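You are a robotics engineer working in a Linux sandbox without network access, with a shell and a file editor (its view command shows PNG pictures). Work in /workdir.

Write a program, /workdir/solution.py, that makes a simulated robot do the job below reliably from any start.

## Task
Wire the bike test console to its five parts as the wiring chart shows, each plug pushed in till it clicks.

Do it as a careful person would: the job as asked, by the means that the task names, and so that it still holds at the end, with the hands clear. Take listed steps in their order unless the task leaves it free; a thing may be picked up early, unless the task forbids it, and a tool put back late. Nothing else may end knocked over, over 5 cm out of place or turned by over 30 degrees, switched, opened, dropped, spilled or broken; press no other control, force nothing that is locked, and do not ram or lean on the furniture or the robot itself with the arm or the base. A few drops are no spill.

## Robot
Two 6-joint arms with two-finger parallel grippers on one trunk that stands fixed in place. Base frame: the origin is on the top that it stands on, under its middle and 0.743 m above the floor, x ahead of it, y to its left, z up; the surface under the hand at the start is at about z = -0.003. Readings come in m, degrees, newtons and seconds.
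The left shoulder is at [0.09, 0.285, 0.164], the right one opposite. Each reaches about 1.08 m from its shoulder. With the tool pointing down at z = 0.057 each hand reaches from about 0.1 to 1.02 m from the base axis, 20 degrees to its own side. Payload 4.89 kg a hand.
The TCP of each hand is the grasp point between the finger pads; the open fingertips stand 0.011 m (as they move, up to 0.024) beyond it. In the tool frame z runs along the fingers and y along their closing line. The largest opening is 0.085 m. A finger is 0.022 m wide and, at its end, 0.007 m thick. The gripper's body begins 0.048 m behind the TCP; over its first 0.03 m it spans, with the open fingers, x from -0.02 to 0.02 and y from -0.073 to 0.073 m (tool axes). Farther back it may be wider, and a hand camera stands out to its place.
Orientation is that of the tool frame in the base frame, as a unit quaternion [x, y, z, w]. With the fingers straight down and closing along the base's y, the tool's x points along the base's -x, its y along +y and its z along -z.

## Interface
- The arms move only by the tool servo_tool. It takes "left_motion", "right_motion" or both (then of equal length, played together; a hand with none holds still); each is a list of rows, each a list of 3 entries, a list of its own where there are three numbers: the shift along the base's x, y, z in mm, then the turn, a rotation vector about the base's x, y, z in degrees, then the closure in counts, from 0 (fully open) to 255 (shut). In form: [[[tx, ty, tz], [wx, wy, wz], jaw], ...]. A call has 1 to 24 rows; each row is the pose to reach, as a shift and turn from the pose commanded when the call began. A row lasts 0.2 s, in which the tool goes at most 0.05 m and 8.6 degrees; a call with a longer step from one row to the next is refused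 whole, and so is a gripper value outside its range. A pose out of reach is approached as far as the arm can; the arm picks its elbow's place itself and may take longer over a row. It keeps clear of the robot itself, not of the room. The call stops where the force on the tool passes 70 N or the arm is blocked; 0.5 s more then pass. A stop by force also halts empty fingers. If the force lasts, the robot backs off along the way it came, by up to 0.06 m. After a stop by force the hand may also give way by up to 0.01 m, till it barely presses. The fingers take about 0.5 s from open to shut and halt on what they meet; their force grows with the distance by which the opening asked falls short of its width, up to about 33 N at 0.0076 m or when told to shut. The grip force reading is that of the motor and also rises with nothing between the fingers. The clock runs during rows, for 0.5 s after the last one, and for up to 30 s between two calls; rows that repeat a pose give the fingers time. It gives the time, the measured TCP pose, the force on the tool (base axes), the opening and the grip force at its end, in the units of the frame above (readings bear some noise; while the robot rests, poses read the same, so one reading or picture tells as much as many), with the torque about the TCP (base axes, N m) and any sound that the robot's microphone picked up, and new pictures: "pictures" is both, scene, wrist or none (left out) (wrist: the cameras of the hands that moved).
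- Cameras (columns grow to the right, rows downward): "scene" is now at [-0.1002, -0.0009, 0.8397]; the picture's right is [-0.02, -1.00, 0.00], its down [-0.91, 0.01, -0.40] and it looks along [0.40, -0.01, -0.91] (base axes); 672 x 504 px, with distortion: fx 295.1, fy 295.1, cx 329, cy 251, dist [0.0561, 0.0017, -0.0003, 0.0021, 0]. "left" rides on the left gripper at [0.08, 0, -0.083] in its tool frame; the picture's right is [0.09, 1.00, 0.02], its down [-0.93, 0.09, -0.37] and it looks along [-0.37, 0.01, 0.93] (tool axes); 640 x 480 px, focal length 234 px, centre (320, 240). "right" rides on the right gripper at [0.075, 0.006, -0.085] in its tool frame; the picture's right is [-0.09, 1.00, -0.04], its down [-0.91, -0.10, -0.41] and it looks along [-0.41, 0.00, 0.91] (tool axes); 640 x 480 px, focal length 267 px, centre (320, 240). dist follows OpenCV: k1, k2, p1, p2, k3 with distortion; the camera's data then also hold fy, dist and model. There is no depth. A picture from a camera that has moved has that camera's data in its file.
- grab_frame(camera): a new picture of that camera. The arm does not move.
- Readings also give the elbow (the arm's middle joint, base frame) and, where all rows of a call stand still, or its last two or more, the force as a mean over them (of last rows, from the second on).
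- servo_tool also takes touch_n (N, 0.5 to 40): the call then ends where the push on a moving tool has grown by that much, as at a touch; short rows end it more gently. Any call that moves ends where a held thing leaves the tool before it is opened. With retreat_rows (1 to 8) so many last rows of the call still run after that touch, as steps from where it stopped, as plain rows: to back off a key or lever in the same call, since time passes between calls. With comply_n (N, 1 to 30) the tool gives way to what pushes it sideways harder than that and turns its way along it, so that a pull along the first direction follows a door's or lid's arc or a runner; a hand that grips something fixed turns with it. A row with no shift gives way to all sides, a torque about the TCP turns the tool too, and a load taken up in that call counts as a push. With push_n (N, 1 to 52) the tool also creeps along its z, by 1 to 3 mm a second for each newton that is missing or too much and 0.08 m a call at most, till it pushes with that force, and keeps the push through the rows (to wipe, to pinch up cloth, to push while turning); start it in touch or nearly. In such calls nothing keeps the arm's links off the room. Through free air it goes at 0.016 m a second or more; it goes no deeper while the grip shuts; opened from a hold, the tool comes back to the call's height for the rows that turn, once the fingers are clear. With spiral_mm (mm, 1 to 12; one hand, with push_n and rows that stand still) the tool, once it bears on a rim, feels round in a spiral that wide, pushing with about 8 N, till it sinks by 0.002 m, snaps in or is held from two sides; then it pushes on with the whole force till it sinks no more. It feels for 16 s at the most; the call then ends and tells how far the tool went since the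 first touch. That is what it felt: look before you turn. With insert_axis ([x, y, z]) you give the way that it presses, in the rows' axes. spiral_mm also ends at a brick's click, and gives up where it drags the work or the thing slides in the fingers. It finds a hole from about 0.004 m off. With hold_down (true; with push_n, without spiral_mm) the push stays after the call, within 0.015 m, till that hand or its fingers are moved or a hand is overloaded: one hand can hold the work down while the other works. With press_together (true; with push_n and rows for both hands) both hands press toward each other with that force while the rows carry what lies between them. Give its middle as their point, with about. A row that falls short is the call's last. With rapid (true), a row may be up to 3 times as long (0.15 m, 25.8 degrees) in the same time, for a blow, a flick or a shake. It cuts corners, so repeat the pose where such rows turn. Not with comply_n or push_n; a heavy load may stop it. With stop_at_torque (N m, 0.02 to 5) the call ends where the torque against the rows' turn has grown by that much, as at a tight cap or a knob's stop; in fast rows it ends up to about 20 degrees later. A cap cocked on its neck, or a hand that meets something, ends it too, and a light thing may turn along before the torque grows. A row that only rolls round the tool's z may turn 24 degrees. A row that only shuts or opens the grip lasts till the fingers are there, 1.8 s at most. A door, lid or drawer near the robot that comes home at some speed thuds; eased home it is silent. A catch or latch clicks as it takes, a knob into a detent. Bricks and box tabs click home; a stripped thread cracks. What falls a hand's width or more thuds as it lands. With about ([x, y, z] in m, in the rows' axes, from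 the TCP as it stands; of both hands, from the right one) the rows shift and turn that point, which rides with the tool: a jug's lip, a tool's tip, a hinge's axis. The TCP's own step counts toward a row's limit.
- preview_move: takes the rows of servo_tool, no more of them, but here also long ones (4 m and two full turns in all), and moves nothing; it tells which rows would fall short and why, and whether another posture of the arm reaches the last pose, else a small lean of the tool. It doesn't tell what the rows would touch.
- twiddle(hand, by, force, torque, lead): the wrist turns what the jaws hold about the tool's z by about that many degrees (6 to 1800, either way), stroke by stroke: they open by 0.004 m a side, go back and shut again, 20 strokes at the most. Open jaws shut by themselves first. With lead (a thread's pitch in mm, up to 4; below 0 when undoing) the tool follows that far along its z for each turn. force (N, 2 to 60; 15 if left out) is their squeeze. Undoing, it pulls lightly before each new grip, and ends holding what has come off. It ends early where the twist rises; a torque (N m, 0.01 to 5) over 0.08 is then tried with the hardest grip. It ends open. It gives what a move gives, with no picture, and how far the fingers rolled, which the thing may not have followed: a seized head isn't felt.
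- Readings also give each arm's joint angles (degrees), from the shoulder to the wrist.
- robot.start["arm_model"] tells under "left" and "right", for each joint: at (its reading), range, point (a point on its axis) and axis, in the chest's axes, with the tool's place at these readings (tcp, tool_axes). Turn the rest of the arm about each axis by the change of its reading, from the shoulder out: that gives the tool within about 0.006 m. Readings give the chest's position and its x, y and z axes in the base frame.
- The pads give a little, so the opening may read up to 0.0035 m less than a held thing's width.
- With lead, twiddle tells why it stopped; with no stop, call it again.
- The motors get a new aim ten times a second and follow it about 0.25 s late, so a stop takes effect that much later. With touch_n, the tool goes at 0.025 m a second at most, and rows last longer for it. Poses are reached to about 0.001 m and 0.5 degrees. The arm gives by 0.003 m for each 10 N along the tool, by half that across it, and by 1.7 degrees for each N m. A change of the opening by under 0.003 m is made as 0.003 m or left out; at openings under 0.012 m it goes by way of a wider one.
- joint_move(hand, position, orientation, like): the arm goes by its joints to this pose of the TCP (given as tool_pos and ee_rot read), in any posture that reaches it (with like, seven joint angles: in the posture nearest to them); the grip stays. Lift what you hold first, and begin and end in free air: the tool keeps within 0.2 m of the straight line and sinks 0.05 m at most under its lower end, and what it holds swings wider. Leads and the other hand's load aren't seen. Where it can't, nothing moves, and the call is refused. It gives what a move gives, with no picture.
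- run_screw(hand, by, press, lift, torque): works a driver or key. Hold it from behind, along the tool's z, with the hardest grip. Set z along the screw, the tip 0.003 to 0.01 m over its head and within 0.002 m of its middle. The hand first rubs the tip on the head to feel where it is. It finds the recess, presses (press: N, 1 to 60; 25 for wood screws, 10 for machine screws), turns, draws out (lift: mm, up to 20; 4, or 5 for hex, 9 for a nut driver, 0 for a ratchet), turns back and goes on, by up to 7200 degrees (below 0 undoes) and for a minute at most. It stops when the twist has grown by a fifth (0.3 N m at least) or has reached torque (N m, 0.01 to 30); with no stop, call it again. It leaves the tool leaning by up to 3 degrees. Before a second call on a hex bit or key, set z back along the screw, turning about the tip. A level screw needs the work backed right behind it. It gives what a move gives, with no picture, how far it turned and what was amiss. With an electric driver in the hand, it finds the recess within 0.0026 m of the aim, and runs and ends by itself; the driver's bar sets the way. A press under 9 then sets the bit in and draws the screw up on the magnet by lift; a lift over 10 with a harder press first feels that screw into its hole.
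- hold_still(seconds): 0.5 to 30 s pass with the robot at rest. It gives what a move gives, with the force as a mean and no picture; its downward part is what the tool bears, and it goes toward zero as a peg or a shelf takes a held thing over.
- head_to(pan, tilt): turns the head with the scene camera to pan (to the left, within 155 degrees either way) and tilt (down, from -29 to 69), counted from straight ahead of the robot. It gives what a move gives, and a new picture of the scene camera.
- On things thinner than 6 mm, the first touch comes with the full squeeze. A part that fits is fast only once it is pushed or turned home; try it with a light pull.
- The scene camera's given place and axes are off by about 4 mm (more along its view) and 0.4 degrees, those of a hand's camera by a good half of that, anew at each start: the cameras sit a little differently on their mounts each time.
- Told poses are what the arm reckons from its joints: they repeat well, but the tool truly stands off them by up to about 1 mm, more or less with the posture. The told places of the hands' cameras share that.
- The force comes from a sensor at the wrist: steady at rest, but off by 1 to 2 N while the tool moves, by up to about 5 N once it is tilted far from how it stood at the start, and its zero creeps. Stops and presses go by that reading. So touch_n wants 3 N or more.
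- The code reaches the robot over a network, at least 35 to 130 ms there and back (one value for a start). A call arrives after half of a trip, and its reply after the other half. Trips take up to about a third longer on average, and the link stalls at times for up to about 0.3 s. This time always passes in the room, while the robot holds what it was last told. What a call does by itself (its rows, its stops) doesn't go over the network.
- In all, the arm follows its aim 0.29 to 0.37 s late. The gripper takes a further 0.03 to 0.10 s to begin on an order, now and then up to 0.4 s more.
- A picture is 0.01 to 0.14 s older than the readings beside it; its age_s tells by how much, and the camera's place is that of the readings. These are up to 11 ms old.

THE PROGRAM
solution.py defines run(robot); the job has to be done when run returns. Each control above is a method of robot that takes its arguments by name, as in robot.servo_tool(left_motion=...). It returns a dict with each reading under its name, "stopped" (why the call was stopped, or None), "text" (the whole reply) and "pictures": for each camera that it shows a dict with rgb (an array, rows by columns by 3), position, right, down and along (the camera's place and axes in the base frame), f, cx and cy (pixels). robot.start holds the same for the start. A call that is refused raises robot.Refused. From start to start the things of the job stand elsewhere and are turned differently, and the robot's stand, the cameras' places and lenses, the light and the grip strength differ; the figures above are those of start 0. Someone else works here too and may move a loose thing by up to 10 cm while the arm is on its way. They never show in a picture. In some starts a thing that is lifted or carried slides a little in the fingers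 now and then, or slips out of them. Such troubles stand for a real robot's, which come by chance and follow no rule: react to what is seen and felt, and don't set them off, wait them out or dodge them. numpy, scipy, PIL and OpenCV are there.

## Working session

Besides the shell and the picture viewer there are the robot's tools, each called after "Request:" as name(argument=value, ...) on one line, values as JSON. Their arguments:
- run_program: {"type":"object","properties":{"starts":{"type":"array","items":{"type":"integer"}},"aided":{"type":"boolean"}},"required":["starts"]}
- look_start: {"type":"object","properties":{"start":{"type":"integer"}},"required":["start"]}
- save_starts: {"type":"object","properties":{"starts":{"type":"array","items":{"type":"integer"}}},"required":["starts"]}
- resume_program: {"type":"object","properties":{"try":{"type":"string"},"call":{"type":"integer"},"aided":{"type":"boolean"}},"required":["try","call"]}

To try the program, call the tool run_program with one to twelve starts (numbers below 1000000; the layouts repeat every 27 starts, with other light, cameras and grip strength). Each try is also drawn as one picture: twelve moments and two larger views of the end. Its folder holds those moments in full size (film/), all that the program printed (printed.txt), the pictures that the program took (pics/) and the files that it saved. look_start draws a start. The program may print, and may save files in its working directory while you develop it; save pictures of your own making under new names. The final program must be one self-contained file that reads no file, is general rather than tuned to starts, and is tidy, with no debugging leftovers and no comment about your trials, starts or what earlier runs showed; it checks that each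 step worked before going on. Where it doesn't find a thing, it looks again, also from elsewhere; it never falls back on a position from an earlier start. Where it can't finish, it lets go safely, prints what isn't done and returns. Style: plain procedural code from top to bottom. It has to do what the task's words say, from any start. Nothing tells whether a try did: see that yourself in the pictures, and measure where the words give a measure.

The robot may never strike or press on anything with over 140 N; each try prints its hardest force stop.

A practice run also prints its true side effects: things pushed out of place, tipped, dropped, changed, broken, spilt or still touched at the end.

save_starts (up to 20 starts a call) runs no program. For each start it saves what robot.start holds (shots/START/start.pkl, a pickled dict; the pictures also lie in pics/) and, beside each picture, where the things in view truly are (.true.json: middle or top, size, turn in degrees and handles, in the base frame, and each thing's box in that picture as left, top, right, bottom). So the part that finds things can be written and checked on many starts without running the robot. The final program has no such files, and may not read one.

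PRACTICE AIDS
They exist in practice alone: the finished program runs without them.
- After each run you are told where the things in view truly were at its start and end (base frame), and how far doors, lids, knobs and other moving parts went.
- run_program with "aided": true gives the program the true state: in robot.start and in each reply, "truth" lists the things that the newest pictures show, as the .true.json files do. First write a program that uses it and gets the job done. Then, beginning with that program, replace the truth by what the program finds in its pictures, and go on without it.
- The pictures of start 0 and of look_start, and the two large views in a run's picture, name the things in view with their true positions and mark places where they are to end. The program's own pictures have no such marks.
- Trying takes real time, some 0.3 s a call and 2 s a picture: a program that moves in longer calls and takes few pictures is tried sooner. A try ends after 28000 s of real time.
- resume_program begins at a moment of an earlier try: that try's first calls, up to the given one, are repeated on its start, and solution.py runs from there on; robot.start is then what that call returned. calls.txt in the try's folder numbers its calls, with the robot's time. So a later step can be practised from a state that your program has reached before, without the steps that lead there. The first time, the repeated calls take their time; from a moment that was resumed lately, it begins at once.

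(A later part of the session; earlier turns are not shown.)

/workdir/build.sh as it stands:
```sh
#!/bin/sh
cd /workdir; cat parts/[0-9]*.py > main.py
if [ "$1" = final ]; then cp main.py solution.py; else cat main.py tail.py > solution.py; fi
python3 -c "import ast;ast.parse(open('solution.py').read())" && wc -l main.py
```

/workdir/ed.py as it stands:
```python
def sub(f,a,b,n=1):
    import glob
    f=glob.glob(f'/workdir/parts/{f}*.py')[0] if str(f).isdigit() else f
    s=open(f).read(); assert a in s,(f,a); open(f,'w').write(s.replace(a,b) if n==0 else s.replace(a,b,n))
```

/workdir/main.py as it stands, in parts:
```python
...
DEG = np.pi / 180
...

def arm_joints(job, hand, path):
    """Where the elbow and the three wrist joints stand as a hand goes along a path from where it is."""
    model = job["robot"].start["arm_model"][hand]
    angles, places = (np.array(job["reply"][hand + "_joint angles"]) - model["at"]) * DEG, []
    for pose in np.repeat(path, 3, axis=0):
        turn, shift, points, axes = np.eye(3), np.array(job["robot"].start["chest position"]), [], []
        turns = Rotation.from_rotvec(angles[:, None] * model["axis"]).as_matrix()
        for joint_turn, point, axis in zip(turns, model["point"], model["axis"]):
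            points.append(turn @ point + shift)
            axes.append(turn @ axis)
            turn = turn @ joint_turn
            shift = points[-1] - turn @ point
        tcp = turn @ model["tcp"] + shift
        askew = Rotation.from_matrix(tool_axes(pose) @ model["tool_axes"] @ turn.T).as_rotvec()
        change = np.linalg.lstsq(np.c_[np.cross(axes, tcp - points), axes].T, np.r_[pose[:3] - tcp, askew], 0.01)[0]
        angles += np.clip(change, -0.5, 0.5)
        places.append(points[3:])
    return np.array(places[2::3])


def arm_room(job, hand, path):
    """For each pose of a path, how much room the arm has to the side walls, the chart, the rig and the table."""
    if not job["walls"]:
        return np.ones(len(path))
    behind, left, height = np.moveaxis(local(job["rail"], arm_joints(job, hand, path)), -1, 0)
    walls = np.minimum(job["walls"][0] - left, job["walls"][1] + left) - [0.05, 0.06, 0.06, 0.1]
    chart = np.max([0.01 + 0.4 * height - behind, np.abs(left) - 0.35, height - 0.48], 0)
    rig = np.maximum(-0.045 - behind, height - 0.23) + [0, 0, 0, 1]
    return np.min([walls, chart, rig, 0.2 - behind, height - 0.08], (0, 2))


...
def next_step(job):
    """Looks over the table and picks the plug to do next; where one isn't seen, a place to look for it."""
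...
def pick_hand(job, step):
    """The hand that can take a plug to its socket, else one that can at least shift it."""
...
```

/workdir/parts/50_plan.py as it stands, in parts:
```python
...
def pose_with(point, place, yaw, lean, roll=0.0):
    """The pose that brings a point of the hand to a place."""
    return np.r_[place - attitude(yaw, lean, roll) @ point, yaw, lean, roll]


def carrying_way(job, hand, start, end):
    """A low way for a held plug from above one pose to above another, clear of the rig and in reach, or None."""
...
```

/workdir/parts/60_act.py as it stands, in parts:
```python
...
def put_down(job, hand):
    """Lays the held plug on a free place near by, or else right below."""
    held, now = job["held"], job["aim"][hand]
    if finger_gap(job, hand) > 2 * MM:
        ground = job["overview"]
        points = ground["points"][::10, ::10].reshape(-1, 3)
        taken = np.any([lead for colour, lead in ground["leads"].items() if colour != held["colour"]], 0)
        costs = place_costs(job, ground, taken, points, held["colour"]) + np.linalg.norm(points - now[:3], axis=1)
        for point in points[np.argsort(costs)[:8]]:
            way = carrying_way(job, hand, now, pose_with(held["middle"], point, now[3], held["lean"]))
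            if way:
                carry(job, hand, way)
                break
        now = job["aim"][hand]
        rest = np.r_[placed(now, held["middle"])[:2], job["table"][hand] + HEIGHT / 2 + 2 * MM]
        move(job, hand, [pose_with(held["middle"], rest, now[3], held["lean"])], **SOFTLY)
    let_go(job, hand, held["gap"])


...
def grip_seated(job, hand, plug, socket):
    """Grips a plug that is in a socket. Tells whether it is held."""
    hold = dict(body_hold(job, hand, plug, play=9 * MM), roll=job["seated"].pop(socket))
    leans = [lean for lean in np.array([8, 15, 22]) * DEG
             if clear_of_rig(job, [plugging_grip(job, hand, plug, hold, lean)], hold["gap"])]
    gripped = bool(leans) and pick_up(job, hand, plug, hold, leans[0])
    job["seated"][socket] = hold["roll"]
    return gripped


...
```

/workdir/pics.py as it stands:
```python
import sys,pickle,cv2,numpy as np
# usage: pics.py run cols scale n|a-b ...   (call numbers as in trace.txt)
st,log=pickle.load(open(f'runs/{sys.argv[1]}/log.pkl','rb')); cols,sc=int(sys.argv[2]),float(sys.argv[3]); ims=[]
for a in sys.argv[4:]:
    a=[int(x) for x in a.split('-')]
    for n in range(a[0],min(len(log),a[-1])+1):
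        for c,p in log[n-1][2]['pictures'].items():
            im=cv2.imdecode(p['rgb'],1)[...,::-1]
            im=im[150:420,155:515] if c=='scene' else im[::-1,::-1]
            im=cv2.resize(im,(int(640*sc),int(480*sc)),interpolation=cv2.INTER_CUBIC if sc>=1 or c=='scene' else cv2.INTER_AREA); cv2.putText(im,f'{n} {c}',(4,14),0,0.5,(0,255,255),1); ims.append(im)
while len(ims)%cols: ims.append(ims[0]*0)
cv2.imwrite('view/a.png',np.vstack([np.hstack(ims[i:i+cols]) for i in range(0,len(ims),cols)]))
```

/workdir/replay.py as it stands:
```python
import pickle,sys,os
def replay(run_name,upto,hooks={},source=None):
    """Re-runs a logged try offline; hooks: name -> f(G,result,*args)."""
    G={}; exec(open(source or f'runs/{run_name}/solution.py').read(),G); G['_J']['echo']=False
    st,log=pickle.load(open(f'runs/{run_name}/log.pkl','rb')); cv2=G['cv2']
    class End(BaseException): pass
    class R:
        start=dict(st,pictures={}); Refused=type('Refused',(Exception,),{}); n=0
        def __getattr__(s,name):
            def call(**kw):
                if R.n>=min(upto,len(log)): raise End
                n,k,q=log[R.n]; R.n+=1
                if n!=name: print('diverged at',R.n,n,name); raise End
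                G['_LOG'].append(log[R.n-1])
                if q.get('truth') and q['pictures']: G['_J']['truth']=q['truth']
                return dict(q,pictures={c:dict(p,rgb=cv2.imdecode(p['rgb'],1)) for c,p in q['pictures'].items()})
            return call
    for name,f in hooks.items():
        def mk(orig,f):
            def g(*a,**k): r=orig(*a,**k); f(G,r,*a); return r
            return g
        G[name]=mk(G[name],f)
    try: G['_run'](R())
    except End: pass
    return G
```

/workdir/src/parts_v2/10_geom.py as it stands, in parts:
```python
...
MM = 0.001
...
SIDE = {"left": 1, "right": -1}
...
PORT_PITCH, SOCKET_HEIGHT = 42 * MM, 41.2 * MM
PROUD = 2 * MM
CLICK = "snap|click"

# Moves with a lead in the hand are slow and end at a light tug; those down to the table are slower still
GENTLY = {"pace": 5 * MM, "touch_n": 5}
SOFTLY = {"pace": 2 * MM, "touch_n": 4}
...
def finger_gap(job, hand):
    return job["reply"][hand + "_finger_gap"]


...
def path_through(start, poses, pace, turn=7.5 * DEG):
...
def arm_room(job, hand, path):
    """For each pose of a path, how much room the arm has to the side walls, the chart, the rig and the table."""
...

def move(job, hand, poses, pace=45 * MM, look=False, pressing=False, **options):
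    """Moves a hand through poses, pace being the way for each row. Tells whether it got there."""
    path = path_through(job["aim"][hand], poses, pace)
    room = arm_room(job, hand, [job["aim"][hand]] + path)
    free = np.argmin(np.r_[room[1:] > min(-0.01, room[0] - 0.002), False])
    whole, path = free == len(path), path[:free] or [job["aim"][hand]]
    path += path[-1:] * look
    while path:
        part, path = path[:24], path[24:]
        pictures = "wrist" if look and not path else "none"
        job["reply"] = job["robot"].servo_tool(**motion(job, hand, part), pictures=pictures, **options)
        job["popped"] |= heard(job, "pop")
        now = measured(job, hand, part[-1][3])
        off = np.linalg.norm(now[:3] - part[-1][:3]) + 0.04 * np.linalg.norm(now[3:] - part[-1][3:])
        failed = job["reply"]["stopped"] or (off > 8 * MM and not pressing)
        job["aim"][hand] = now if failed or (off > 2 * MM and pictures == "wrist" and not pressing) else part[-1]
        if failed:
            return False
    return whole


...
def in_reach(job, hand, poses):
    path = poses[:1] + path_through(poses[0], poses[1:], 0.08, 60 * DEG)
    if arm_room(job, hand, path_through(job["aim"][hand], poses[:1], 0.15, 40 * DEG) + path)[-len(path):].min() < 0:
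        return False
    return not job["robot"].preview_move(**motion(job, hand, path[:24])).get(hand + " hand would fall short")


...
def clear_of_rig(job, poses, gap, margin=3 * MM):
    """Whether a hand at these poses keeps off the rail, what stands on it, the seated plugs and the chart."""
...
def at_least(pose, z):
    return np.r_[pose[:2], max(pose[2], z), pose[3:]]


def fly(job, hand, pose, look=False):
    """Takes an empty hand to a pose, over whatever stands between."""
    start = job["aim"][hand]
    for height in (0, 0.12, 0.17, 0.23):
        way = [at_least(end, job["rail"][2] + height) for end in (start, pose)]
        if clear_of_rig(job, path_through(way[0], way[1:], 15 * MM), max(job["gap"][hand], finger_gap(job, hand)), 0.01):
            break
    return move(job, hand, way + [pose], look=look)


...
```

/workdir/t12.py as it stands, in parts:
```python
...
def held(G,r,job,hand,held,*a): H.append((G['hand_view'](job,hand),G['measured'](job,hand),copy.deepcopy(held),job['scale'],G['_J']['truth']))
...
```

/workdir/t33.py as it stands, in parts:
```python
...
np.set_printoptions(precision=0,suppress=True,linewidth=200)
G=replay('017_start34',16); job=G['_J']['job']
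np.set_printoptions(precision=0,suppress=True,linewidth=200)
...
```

View /workdir/view/a.png

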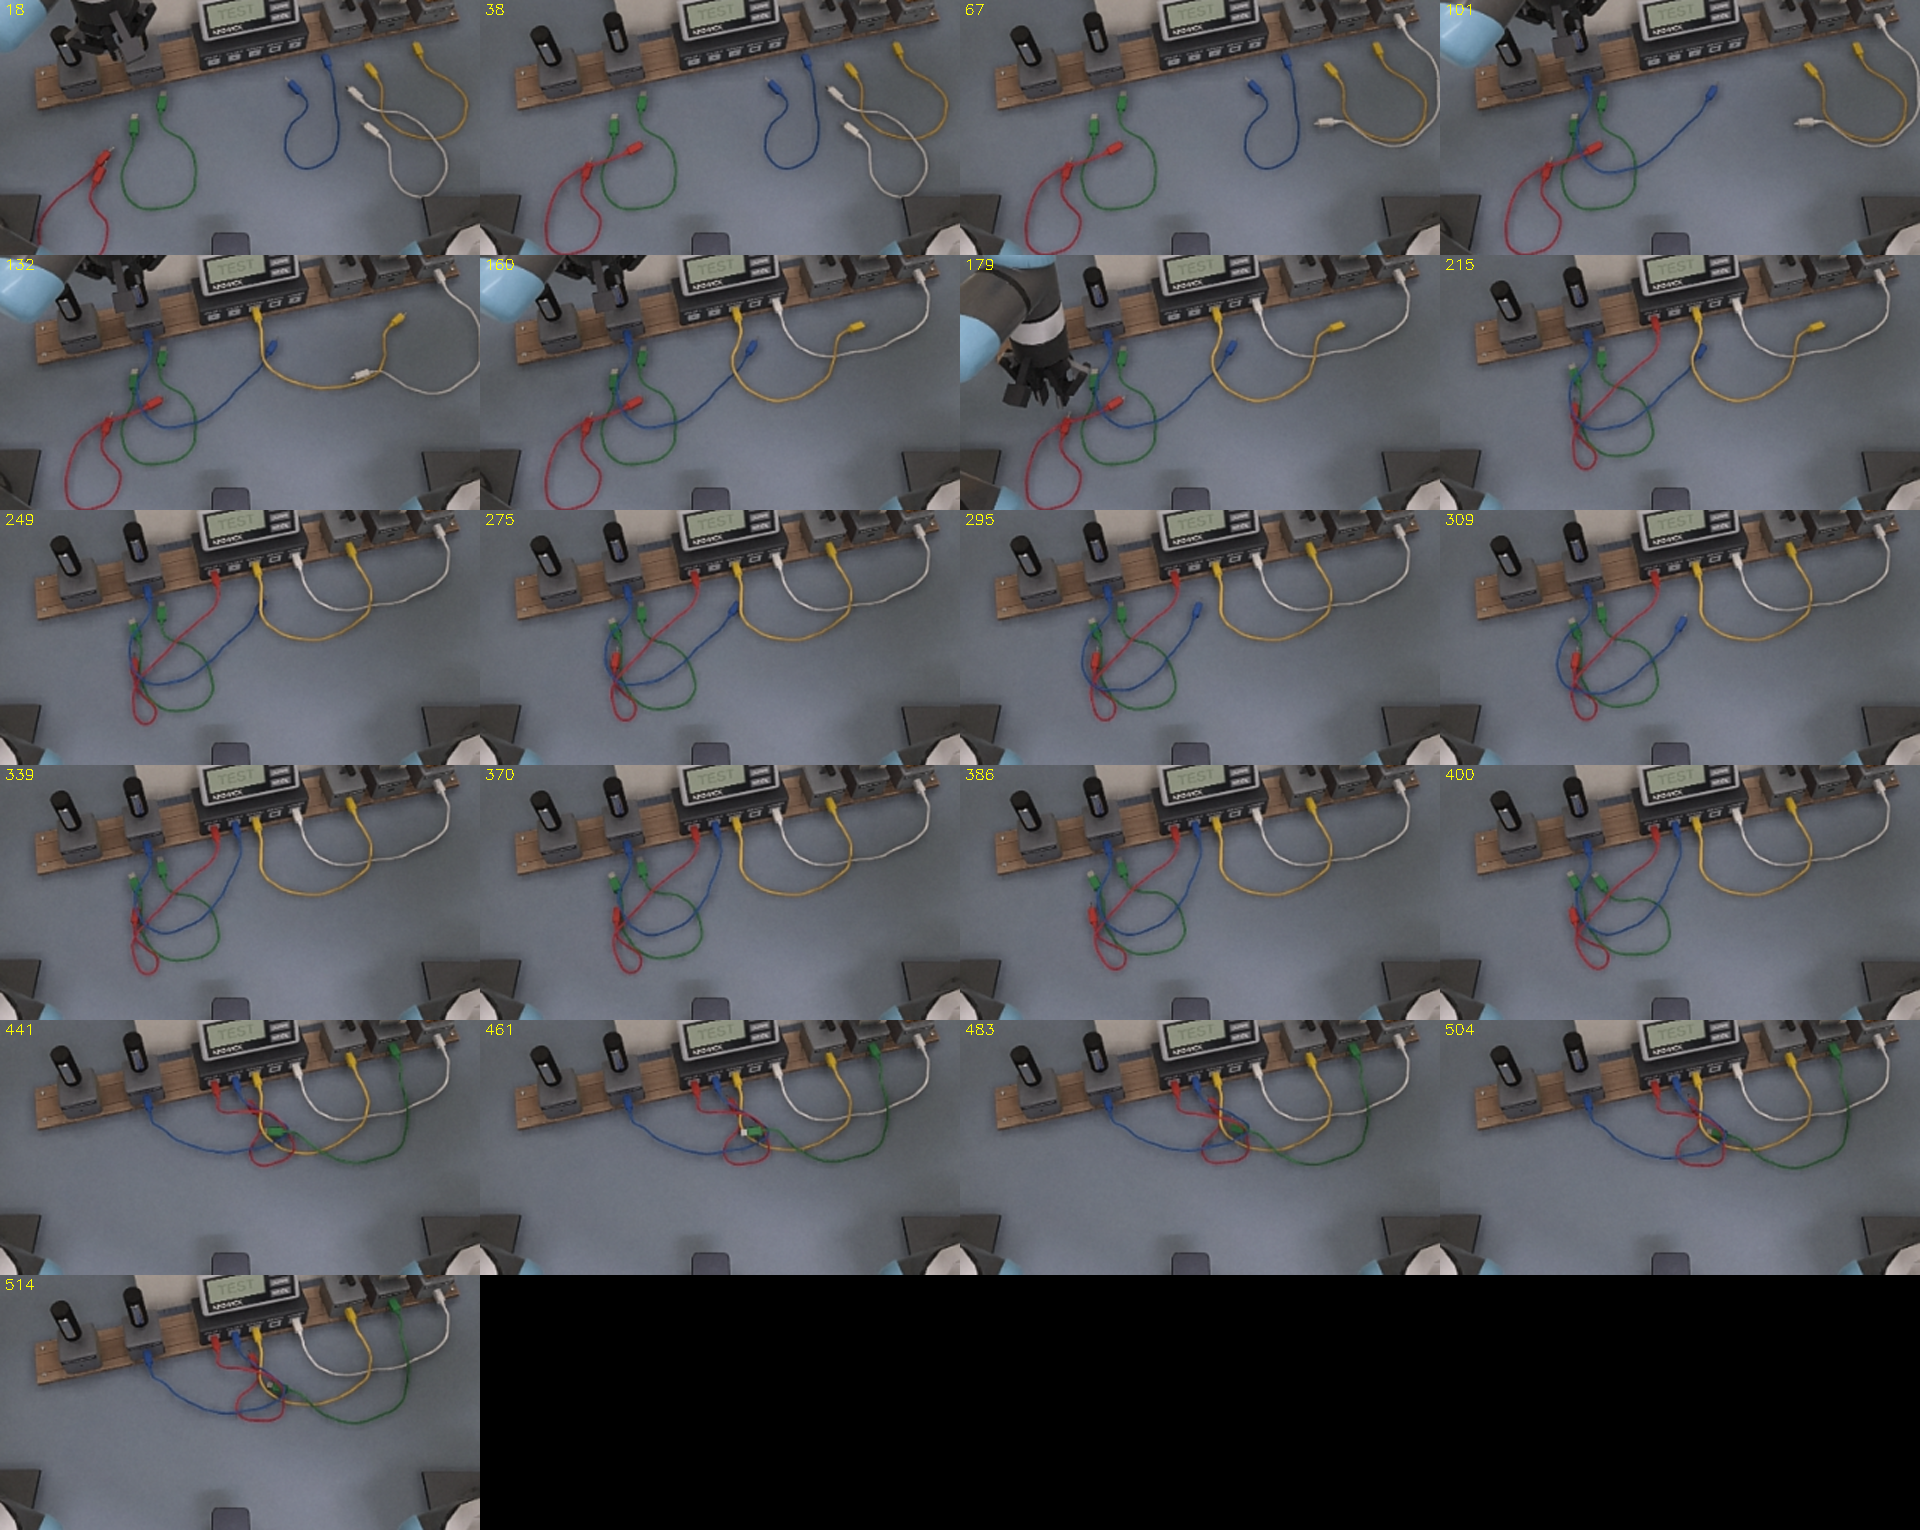

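```bash
cd /workdir && awk -F'[][ ]' '($2>=531 && $2<=551) || ($2>=596 && $2<=638) || ($2>=902 && $2<=922)' runs/017_start67/trace.txt | cut -c1-150; python3 pics.py 017_start67 4 0.55 538-548 597-625 923-925
```

```text
[531 t927] seats left {0: 1.1}
[532 t930]     hover [40.0 -0.0  0.0] [0.97, 0.95] err [0.4 0.5 0.8] tilt 91
[535 t936]     take True lean 8 step 0 w/gap/tips [13.0 22.2 27.3] read 13.2
[537 t936]   !! servo_tool None ['heard: pop']
[543 t955]     held True [-0.0 -0.4  3.1] -> [ 0.6 -0.2  2.5] 0.72  err [ 0.1 -0.1 -0.1] tilt 90 
[548 t968]   PLUG False
[551 t971] REDO red
[596 t1032] NEXT red [-74, 332, 91] -> 5 left  0.0
[597 t1036]   look [('r', -79, 340, 81, 0.99)]
[604 t1043]     hover [ 13.1 -23.9  -0.0] [0.62, 0.93, 0.43] err [0.7 0.2 1.0] tilt 65
[607 t1049]     take True lean 15 step 0 w/gap/tips [13.0 19.0  1.0] read 13.2
[610 t1056]   !! servo_tool stopped in row 11 (left hand): the force on the tool changed by as much as was asked; the commanded pose now lies on the r
[612 t1069]   SHIFT True goal to [-118, 215, 125]
[618 t1072] NEXT red [-110, 220, 166] -> 5 left  0.0
[619 t1074]   look [('r', -116, 231, 164, 0.92)]
[625 t1078]     hover None [0.95, 0.95] 
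[625 t1078]   SHIFT False goal to [-103, 224, 88]
[631 t1081] NEXT red [-110, 220, 166] -> 5 left  0.0
[632 t1083]   look [('r', -117, 231, 164, 0.91)]
[638 t1088]     hover None [0.95, 0.95] 
[638 t1088]   SHIFT False goal to [-103, 224, 88]
[902 t1402] seats left {0: 0.7}
[903 t1404]     hover [39.8  0.0  0.0] [0.96, 0.95] err [0.5 0.4 0.5] tilt 91
[906 t1411]     take True lean 8 step 0 w/gap/tips [13.0 22.1 27.3] read 13.2
[908 t1411]   !! servo_tool None ['heard: pop']
[914 t1430]     held True [-0.0  0.3  1.7] -> [ 0.0 -0.1  1.9] 0.7  err [0.9 0.3 0.1] tilt 90 
[919 t1442]   PLUG False
[922 t1445] REDO red
```

View /workdir/view/a.png

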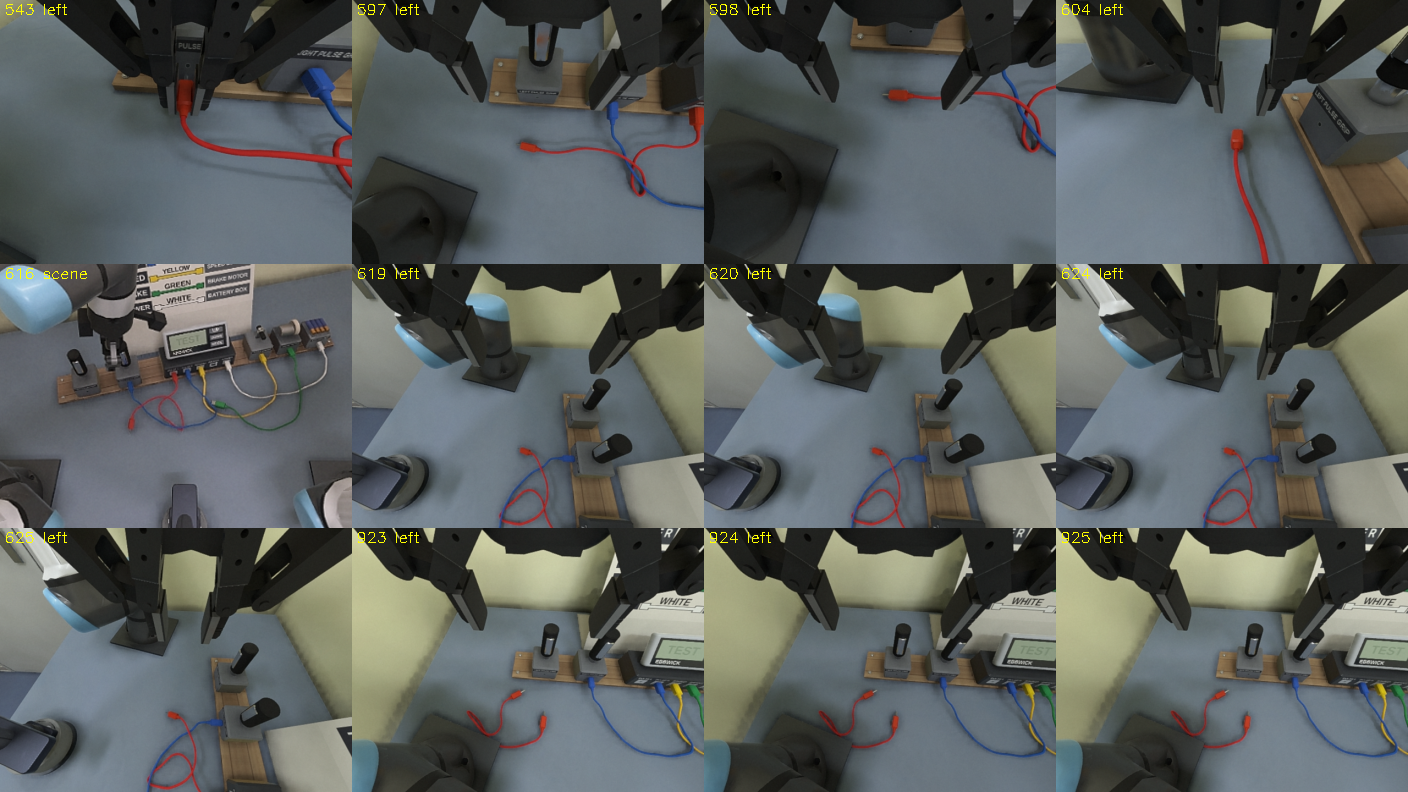

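```bash
cd /workdir && cat > e42.py <<'E'
from ed import sub
s=open('parts/10_geom.py').read()
a=s.index('def fly(job')
s=s[:a]+'''def flights(job, hand, pose, heights):
    """Ways for an empty hand to a pose that are clear of the rig: straight ones, then by the table's middle."""
    start, gap = job["aim"][hand], max(job["gap"][hand], finger_gap(job, hand))
    past_other_hand = min(start[1] * SIDE[hand], pose[1] * SIDE[hand]) < -0.05 and max(start[2], pose[2]) > 0.4
    for stops in [[]] * (not past_other_hand) + [[(0.38, 0.05)], [(0.3, -0.04)]]:
        for height in heights:
            ends = [at_least(end, job["rail"][2] + height) for end in (start, pose)]
            between = [np.r_[x, y * SIDE[hand], np.min(ends, 0)[2], np.mean(ends, 0)[3:]] for x, y in stops]
            if clear_of_rig(job, path_through(ends[0], between + ends[1:], 15 * MM), gap, 0.01):
                yield [ends[0], *between, ends[1], pose]
    yield [at_least(start, 0.24), at_least(pose, 0.24), pose]


def fly(job, hand, pose, look=False, heights=(0, 0.12, 0.17, 0.23)):
    """Takes an empty hand to a pose, or as near to it as its arm has room to go."""
    options = []
    for way in flights(job, hand, pose, heights):
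        path = [job["aim"][hand]] + path_through(job["aim"][hand], way, BRISK)
        options.append((np.linalg.norm((path[passable(job, hand, path[1:])] - pose)[:3]), way))
        if options[-1][0] < 1e-6:
            break
    return move(job, hand, min(options, key=lambda option: option[0])[1], look=look)


def park(job, hand):
    """Takes a hand up, out of the head camera's view and the other arm's way. Tells whether it is there."""
    rest = np.array([0.3, 0.18 * SIDE[hand], 0.62, 0, 0, 0])
    return np.allclose(job["aim"][hand], rest) or any(fly(job, hand, rest, heights=(first, 0.12, 0.07))
                                                      for first in (0.2, 0.26, 0.33))


'''
open('parts/10_geom.py','w').write(s)
sub(10,'''def move(job, hand, poses, pace=45 * MM,''','''def passable(job, hand, path):
    """How many poses of a path an arm can follow before it runs short of room."""
    room = arm_room(job, hand, [job["aim"][hand]] + path)
    return np.argmin(np.r_[room[1:] > min(-0.01, room[0] - 0.002), False])


def move(job, hand, poses, pace=BRISK,''')
sub(10,'''    room = arm_room(job, hand, [job["aim"][hand]] + path)
    free = np.argmin(np.r_[room[1:] > min(-0.01, room[0] - 0.002), False])
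''','''    free = passable(job, hand, path)
''')
sub(10,'''GENTLY = {''','''BRISK = 45 * MM
GENTLY = {''')
sub(10,'''# Moves with a lead in the hand are slow and end at a light tug; those down to the table are slower still''',
'''# An empty hand is brisk; with a lead it is slow and stops at a light tug; down to the table it is slower still''')
sub(10,'PROUD = 2 * MM','PROUD = 2.6 * MM')
sub(60,'np.array([8, 15, 22])','np.array([15, 22, 8])')
sub(60,'''            way = carrying_way(job, hand, now, pose_with(held["middle"], point, now[3], held["lean"]))
            if way:''','''            end = pose_with(held["middle"], point, now[3], held["lean"])
            way = in_reach(job, hand, [end]) and carrying_way(job, hand, now, end)
            if way:''')
sub(60,'np.argsort(costs)[:8]','np.argsort(costs)[:36:3]')
E
python3 e42.py; sed -n 52,66p parts/30_rig.py; sed -n '/^def sight_socket/,$p' parts/30_rig.py
```

```text
def find_rig(job):
    """Finds the rail and the walls and reads the chart, turning the head till they are seen."""
    for pan, tilt in ((0, 58), (12, 50), (-12, 50), (0, 66)):
        view = make_view(job["robot"].head_to(pan=pan, tilt=tilt)["pictures"]["scene"])
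        job["rail"], score = rail_in(view)
        order = chart_in(job, view) if score > 0.25 else None
        if order:
            job["colours"], job["walls"] = order * 2, [wall_in(job, view, side) for side in (1, -1)]
            return True
    return False


def ports_in(job, views):
def sight_socket(job, hand, socket):
    """Makes sure that a hand has seen a socket from near by."""
    inward = -np.sign(SOCKET_PLACES[socket]) or 1
    for aside, yaw in ((0.07, 0), (0.11, -15), (0.03, 15)):
        if socket not in job["sighted"][hand]:
            survey(job, hand, [(SOCKET_PLACES[socket] + aside * inward, yaw * inward, 0)])
    return socket in job["sighted"][hand]
```

```bash
cd /workdir && cat > e43.py <<'E'
from ed import sub
sub(10,'''            if clear_of_rig(job, path_through(ends[0], between + ends[1:], 15 * MM), gap, 0.01):''',
'''            if not job["walls"] or clear_of_rig(job, path_through(ends[0], between + ends[1:], 15 * MM), gap, 0.01):''')
sub(70,'''            step = next_step(job)
            hand, colour = pick_hand(job, step), step["colour"]
''','''            in_the_way = [hand for hand in job["sockets"] if not park(job, hand)]
            step = next_step(job)
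            hand, colour = in_the_way[0] if in_the_way else pick_hand(job, step), step["colour"]
''')
sub(70,'''"popped": False, "checks": 0}''','''"popped": False, "checks": 0,
           "rail": np.zeros(6)}''')
E
python3 e43.py; ./build.sh; cat > t35.py <<'E'
from replay import *
import numpy as np,inspect,time,re
for run,hand in (('017_start34','right'),('017_start67','left'),('017_start34','left'),('015_start31','left')):
    G0=replay(run,12); job=G0['_J']['job']
    G={}; src=open('main.py').read(); exec(src,G)
    code=src[src.index('def arm_joints'):src.index('def arm_room')].replace('def arm_joints','def ik').replace('return np.array(places[2::3])','return angles/DEG+model["at"]'); exec(code,G)
    def move(job,hand,poses,**k):
        path=G['path_through'](job['aim'][hand],poses,0.045); n=G['passable'](job,hand,path)
        if n: job['reply'][hand+'_joint angles']=G['ik'](job,hand,path[:n]); job['aim'][hand]=path[n-1]
        return n==len(path)
    G['move']=move; job['reply']=dict(job['reply']); G['park'](job,hand)
    a0=job['reply'][hand+'_joint angles']; r0=job['aim'][hand]; rng=np.random.default_rng(0); bad=0; rem=[]; t=time.time()
    for i in range(120):
        p=G['on_rail'](job,rng.uniform(-0.26,-0.06),rng.uniform(-0.4,0.4),0.16,0,-0.26)
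        job['gap'][hand]=0.085
        G['fly'](job,hand,p); rem.append(np.linalg.norm((job['aim'][hand]-p)[:3]))
        q=p.copy(); q[2]=0.075; q[3]+=rng.uniform(-1.5,1.5); q[4]=rng.uniform(-.3,.3); job['gap'][hand]=0.02
        g=G['nudged'](q,up=-0.055)
        if G['clear_of_rig'](job,[g],0.02) and G['arm_room'](job,hand,G['path_through'](job['aim'][hand],[q],0.1)+[q,g])[-2:].min()>0:
            if not G['fly'](job,hand,q): print(' hover fail',np.round(q*1000)[:2],np.round(job['aim'][hand]*1000)[:3])
            else: move(job,hand,[g]); move(job,hand,[G['at_least'](g,0.21)])
        if not G['park'](job,hand): bad+=1; print(' park fail',np.round(job['aim'][hand]*1000)[:3])
        job['reply'][hand+'_joint angles']=a0; job['aim'][hand]=r0
    print(run,hand,bad,np.round(np.sort(rem)[-8:]*1000),round((time.time()-t)/120,2))
E
python3 t35.py
```

```text
1475 main.py
 park fail [ 263.0 -266.0  325.0]
 park fail [ 293.0 -263.0  358.0]
017_start34 right 2 [  0.0  39.0  39.0  43.0  44.0  79.0 116.0 164.0] 0.12
017_start67 left 0 [ 89.0  89.0 125.0 128.0 160.0 164.0 169.0 174.0] 0.13
017_start34 left 0 [0.0 0.0 0.0 0.0 0.0 0.0 0.0 0.0] 0.08
 park fail [212.0 233.0 362.0]
015_start31 left 1 [  0.0  38.0  40.0  80.0  84.0  85.0  86.0 122.0] 0.11
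```

```bash
cd /workdir && python3 -c "
from ed import sub
sub(10,'[[(0.38, 0.05)], [(0.3, -0.04)]]','[[(0.38, 0.05)], [(0.3, -0.04)], [(0.39, 0.33), (0.39, 0.15)]]')
sub(10,'straight ones, then by the table\'s middle','straight ones first, then roundabout ones')
"; ./build.sh; sed -i 's/range(120)/range(300)/' t35.py; python3 t35.py
```

```text
1475 main.py
017_start34 right 0 [116.0 116.0 118.0 122.0 127.0 127.0 163.0 165.0] 0.29
017_start67 left 0 [125.0 126.0 135.0 160.0 164.0 169.0 174.0 206.0] 0.33
017_start34 left 0 [0.0 0.0 0.0 0.0 0.0 0.0 0.0 0.0] 0.2
 hover fail [168.0 258.0] [168.0 258.0 151.0]
015_start31 left 0 [ 41.0  42.0  79.0  80.0  84.0  85.0  85.0 113.0] 0.27
```

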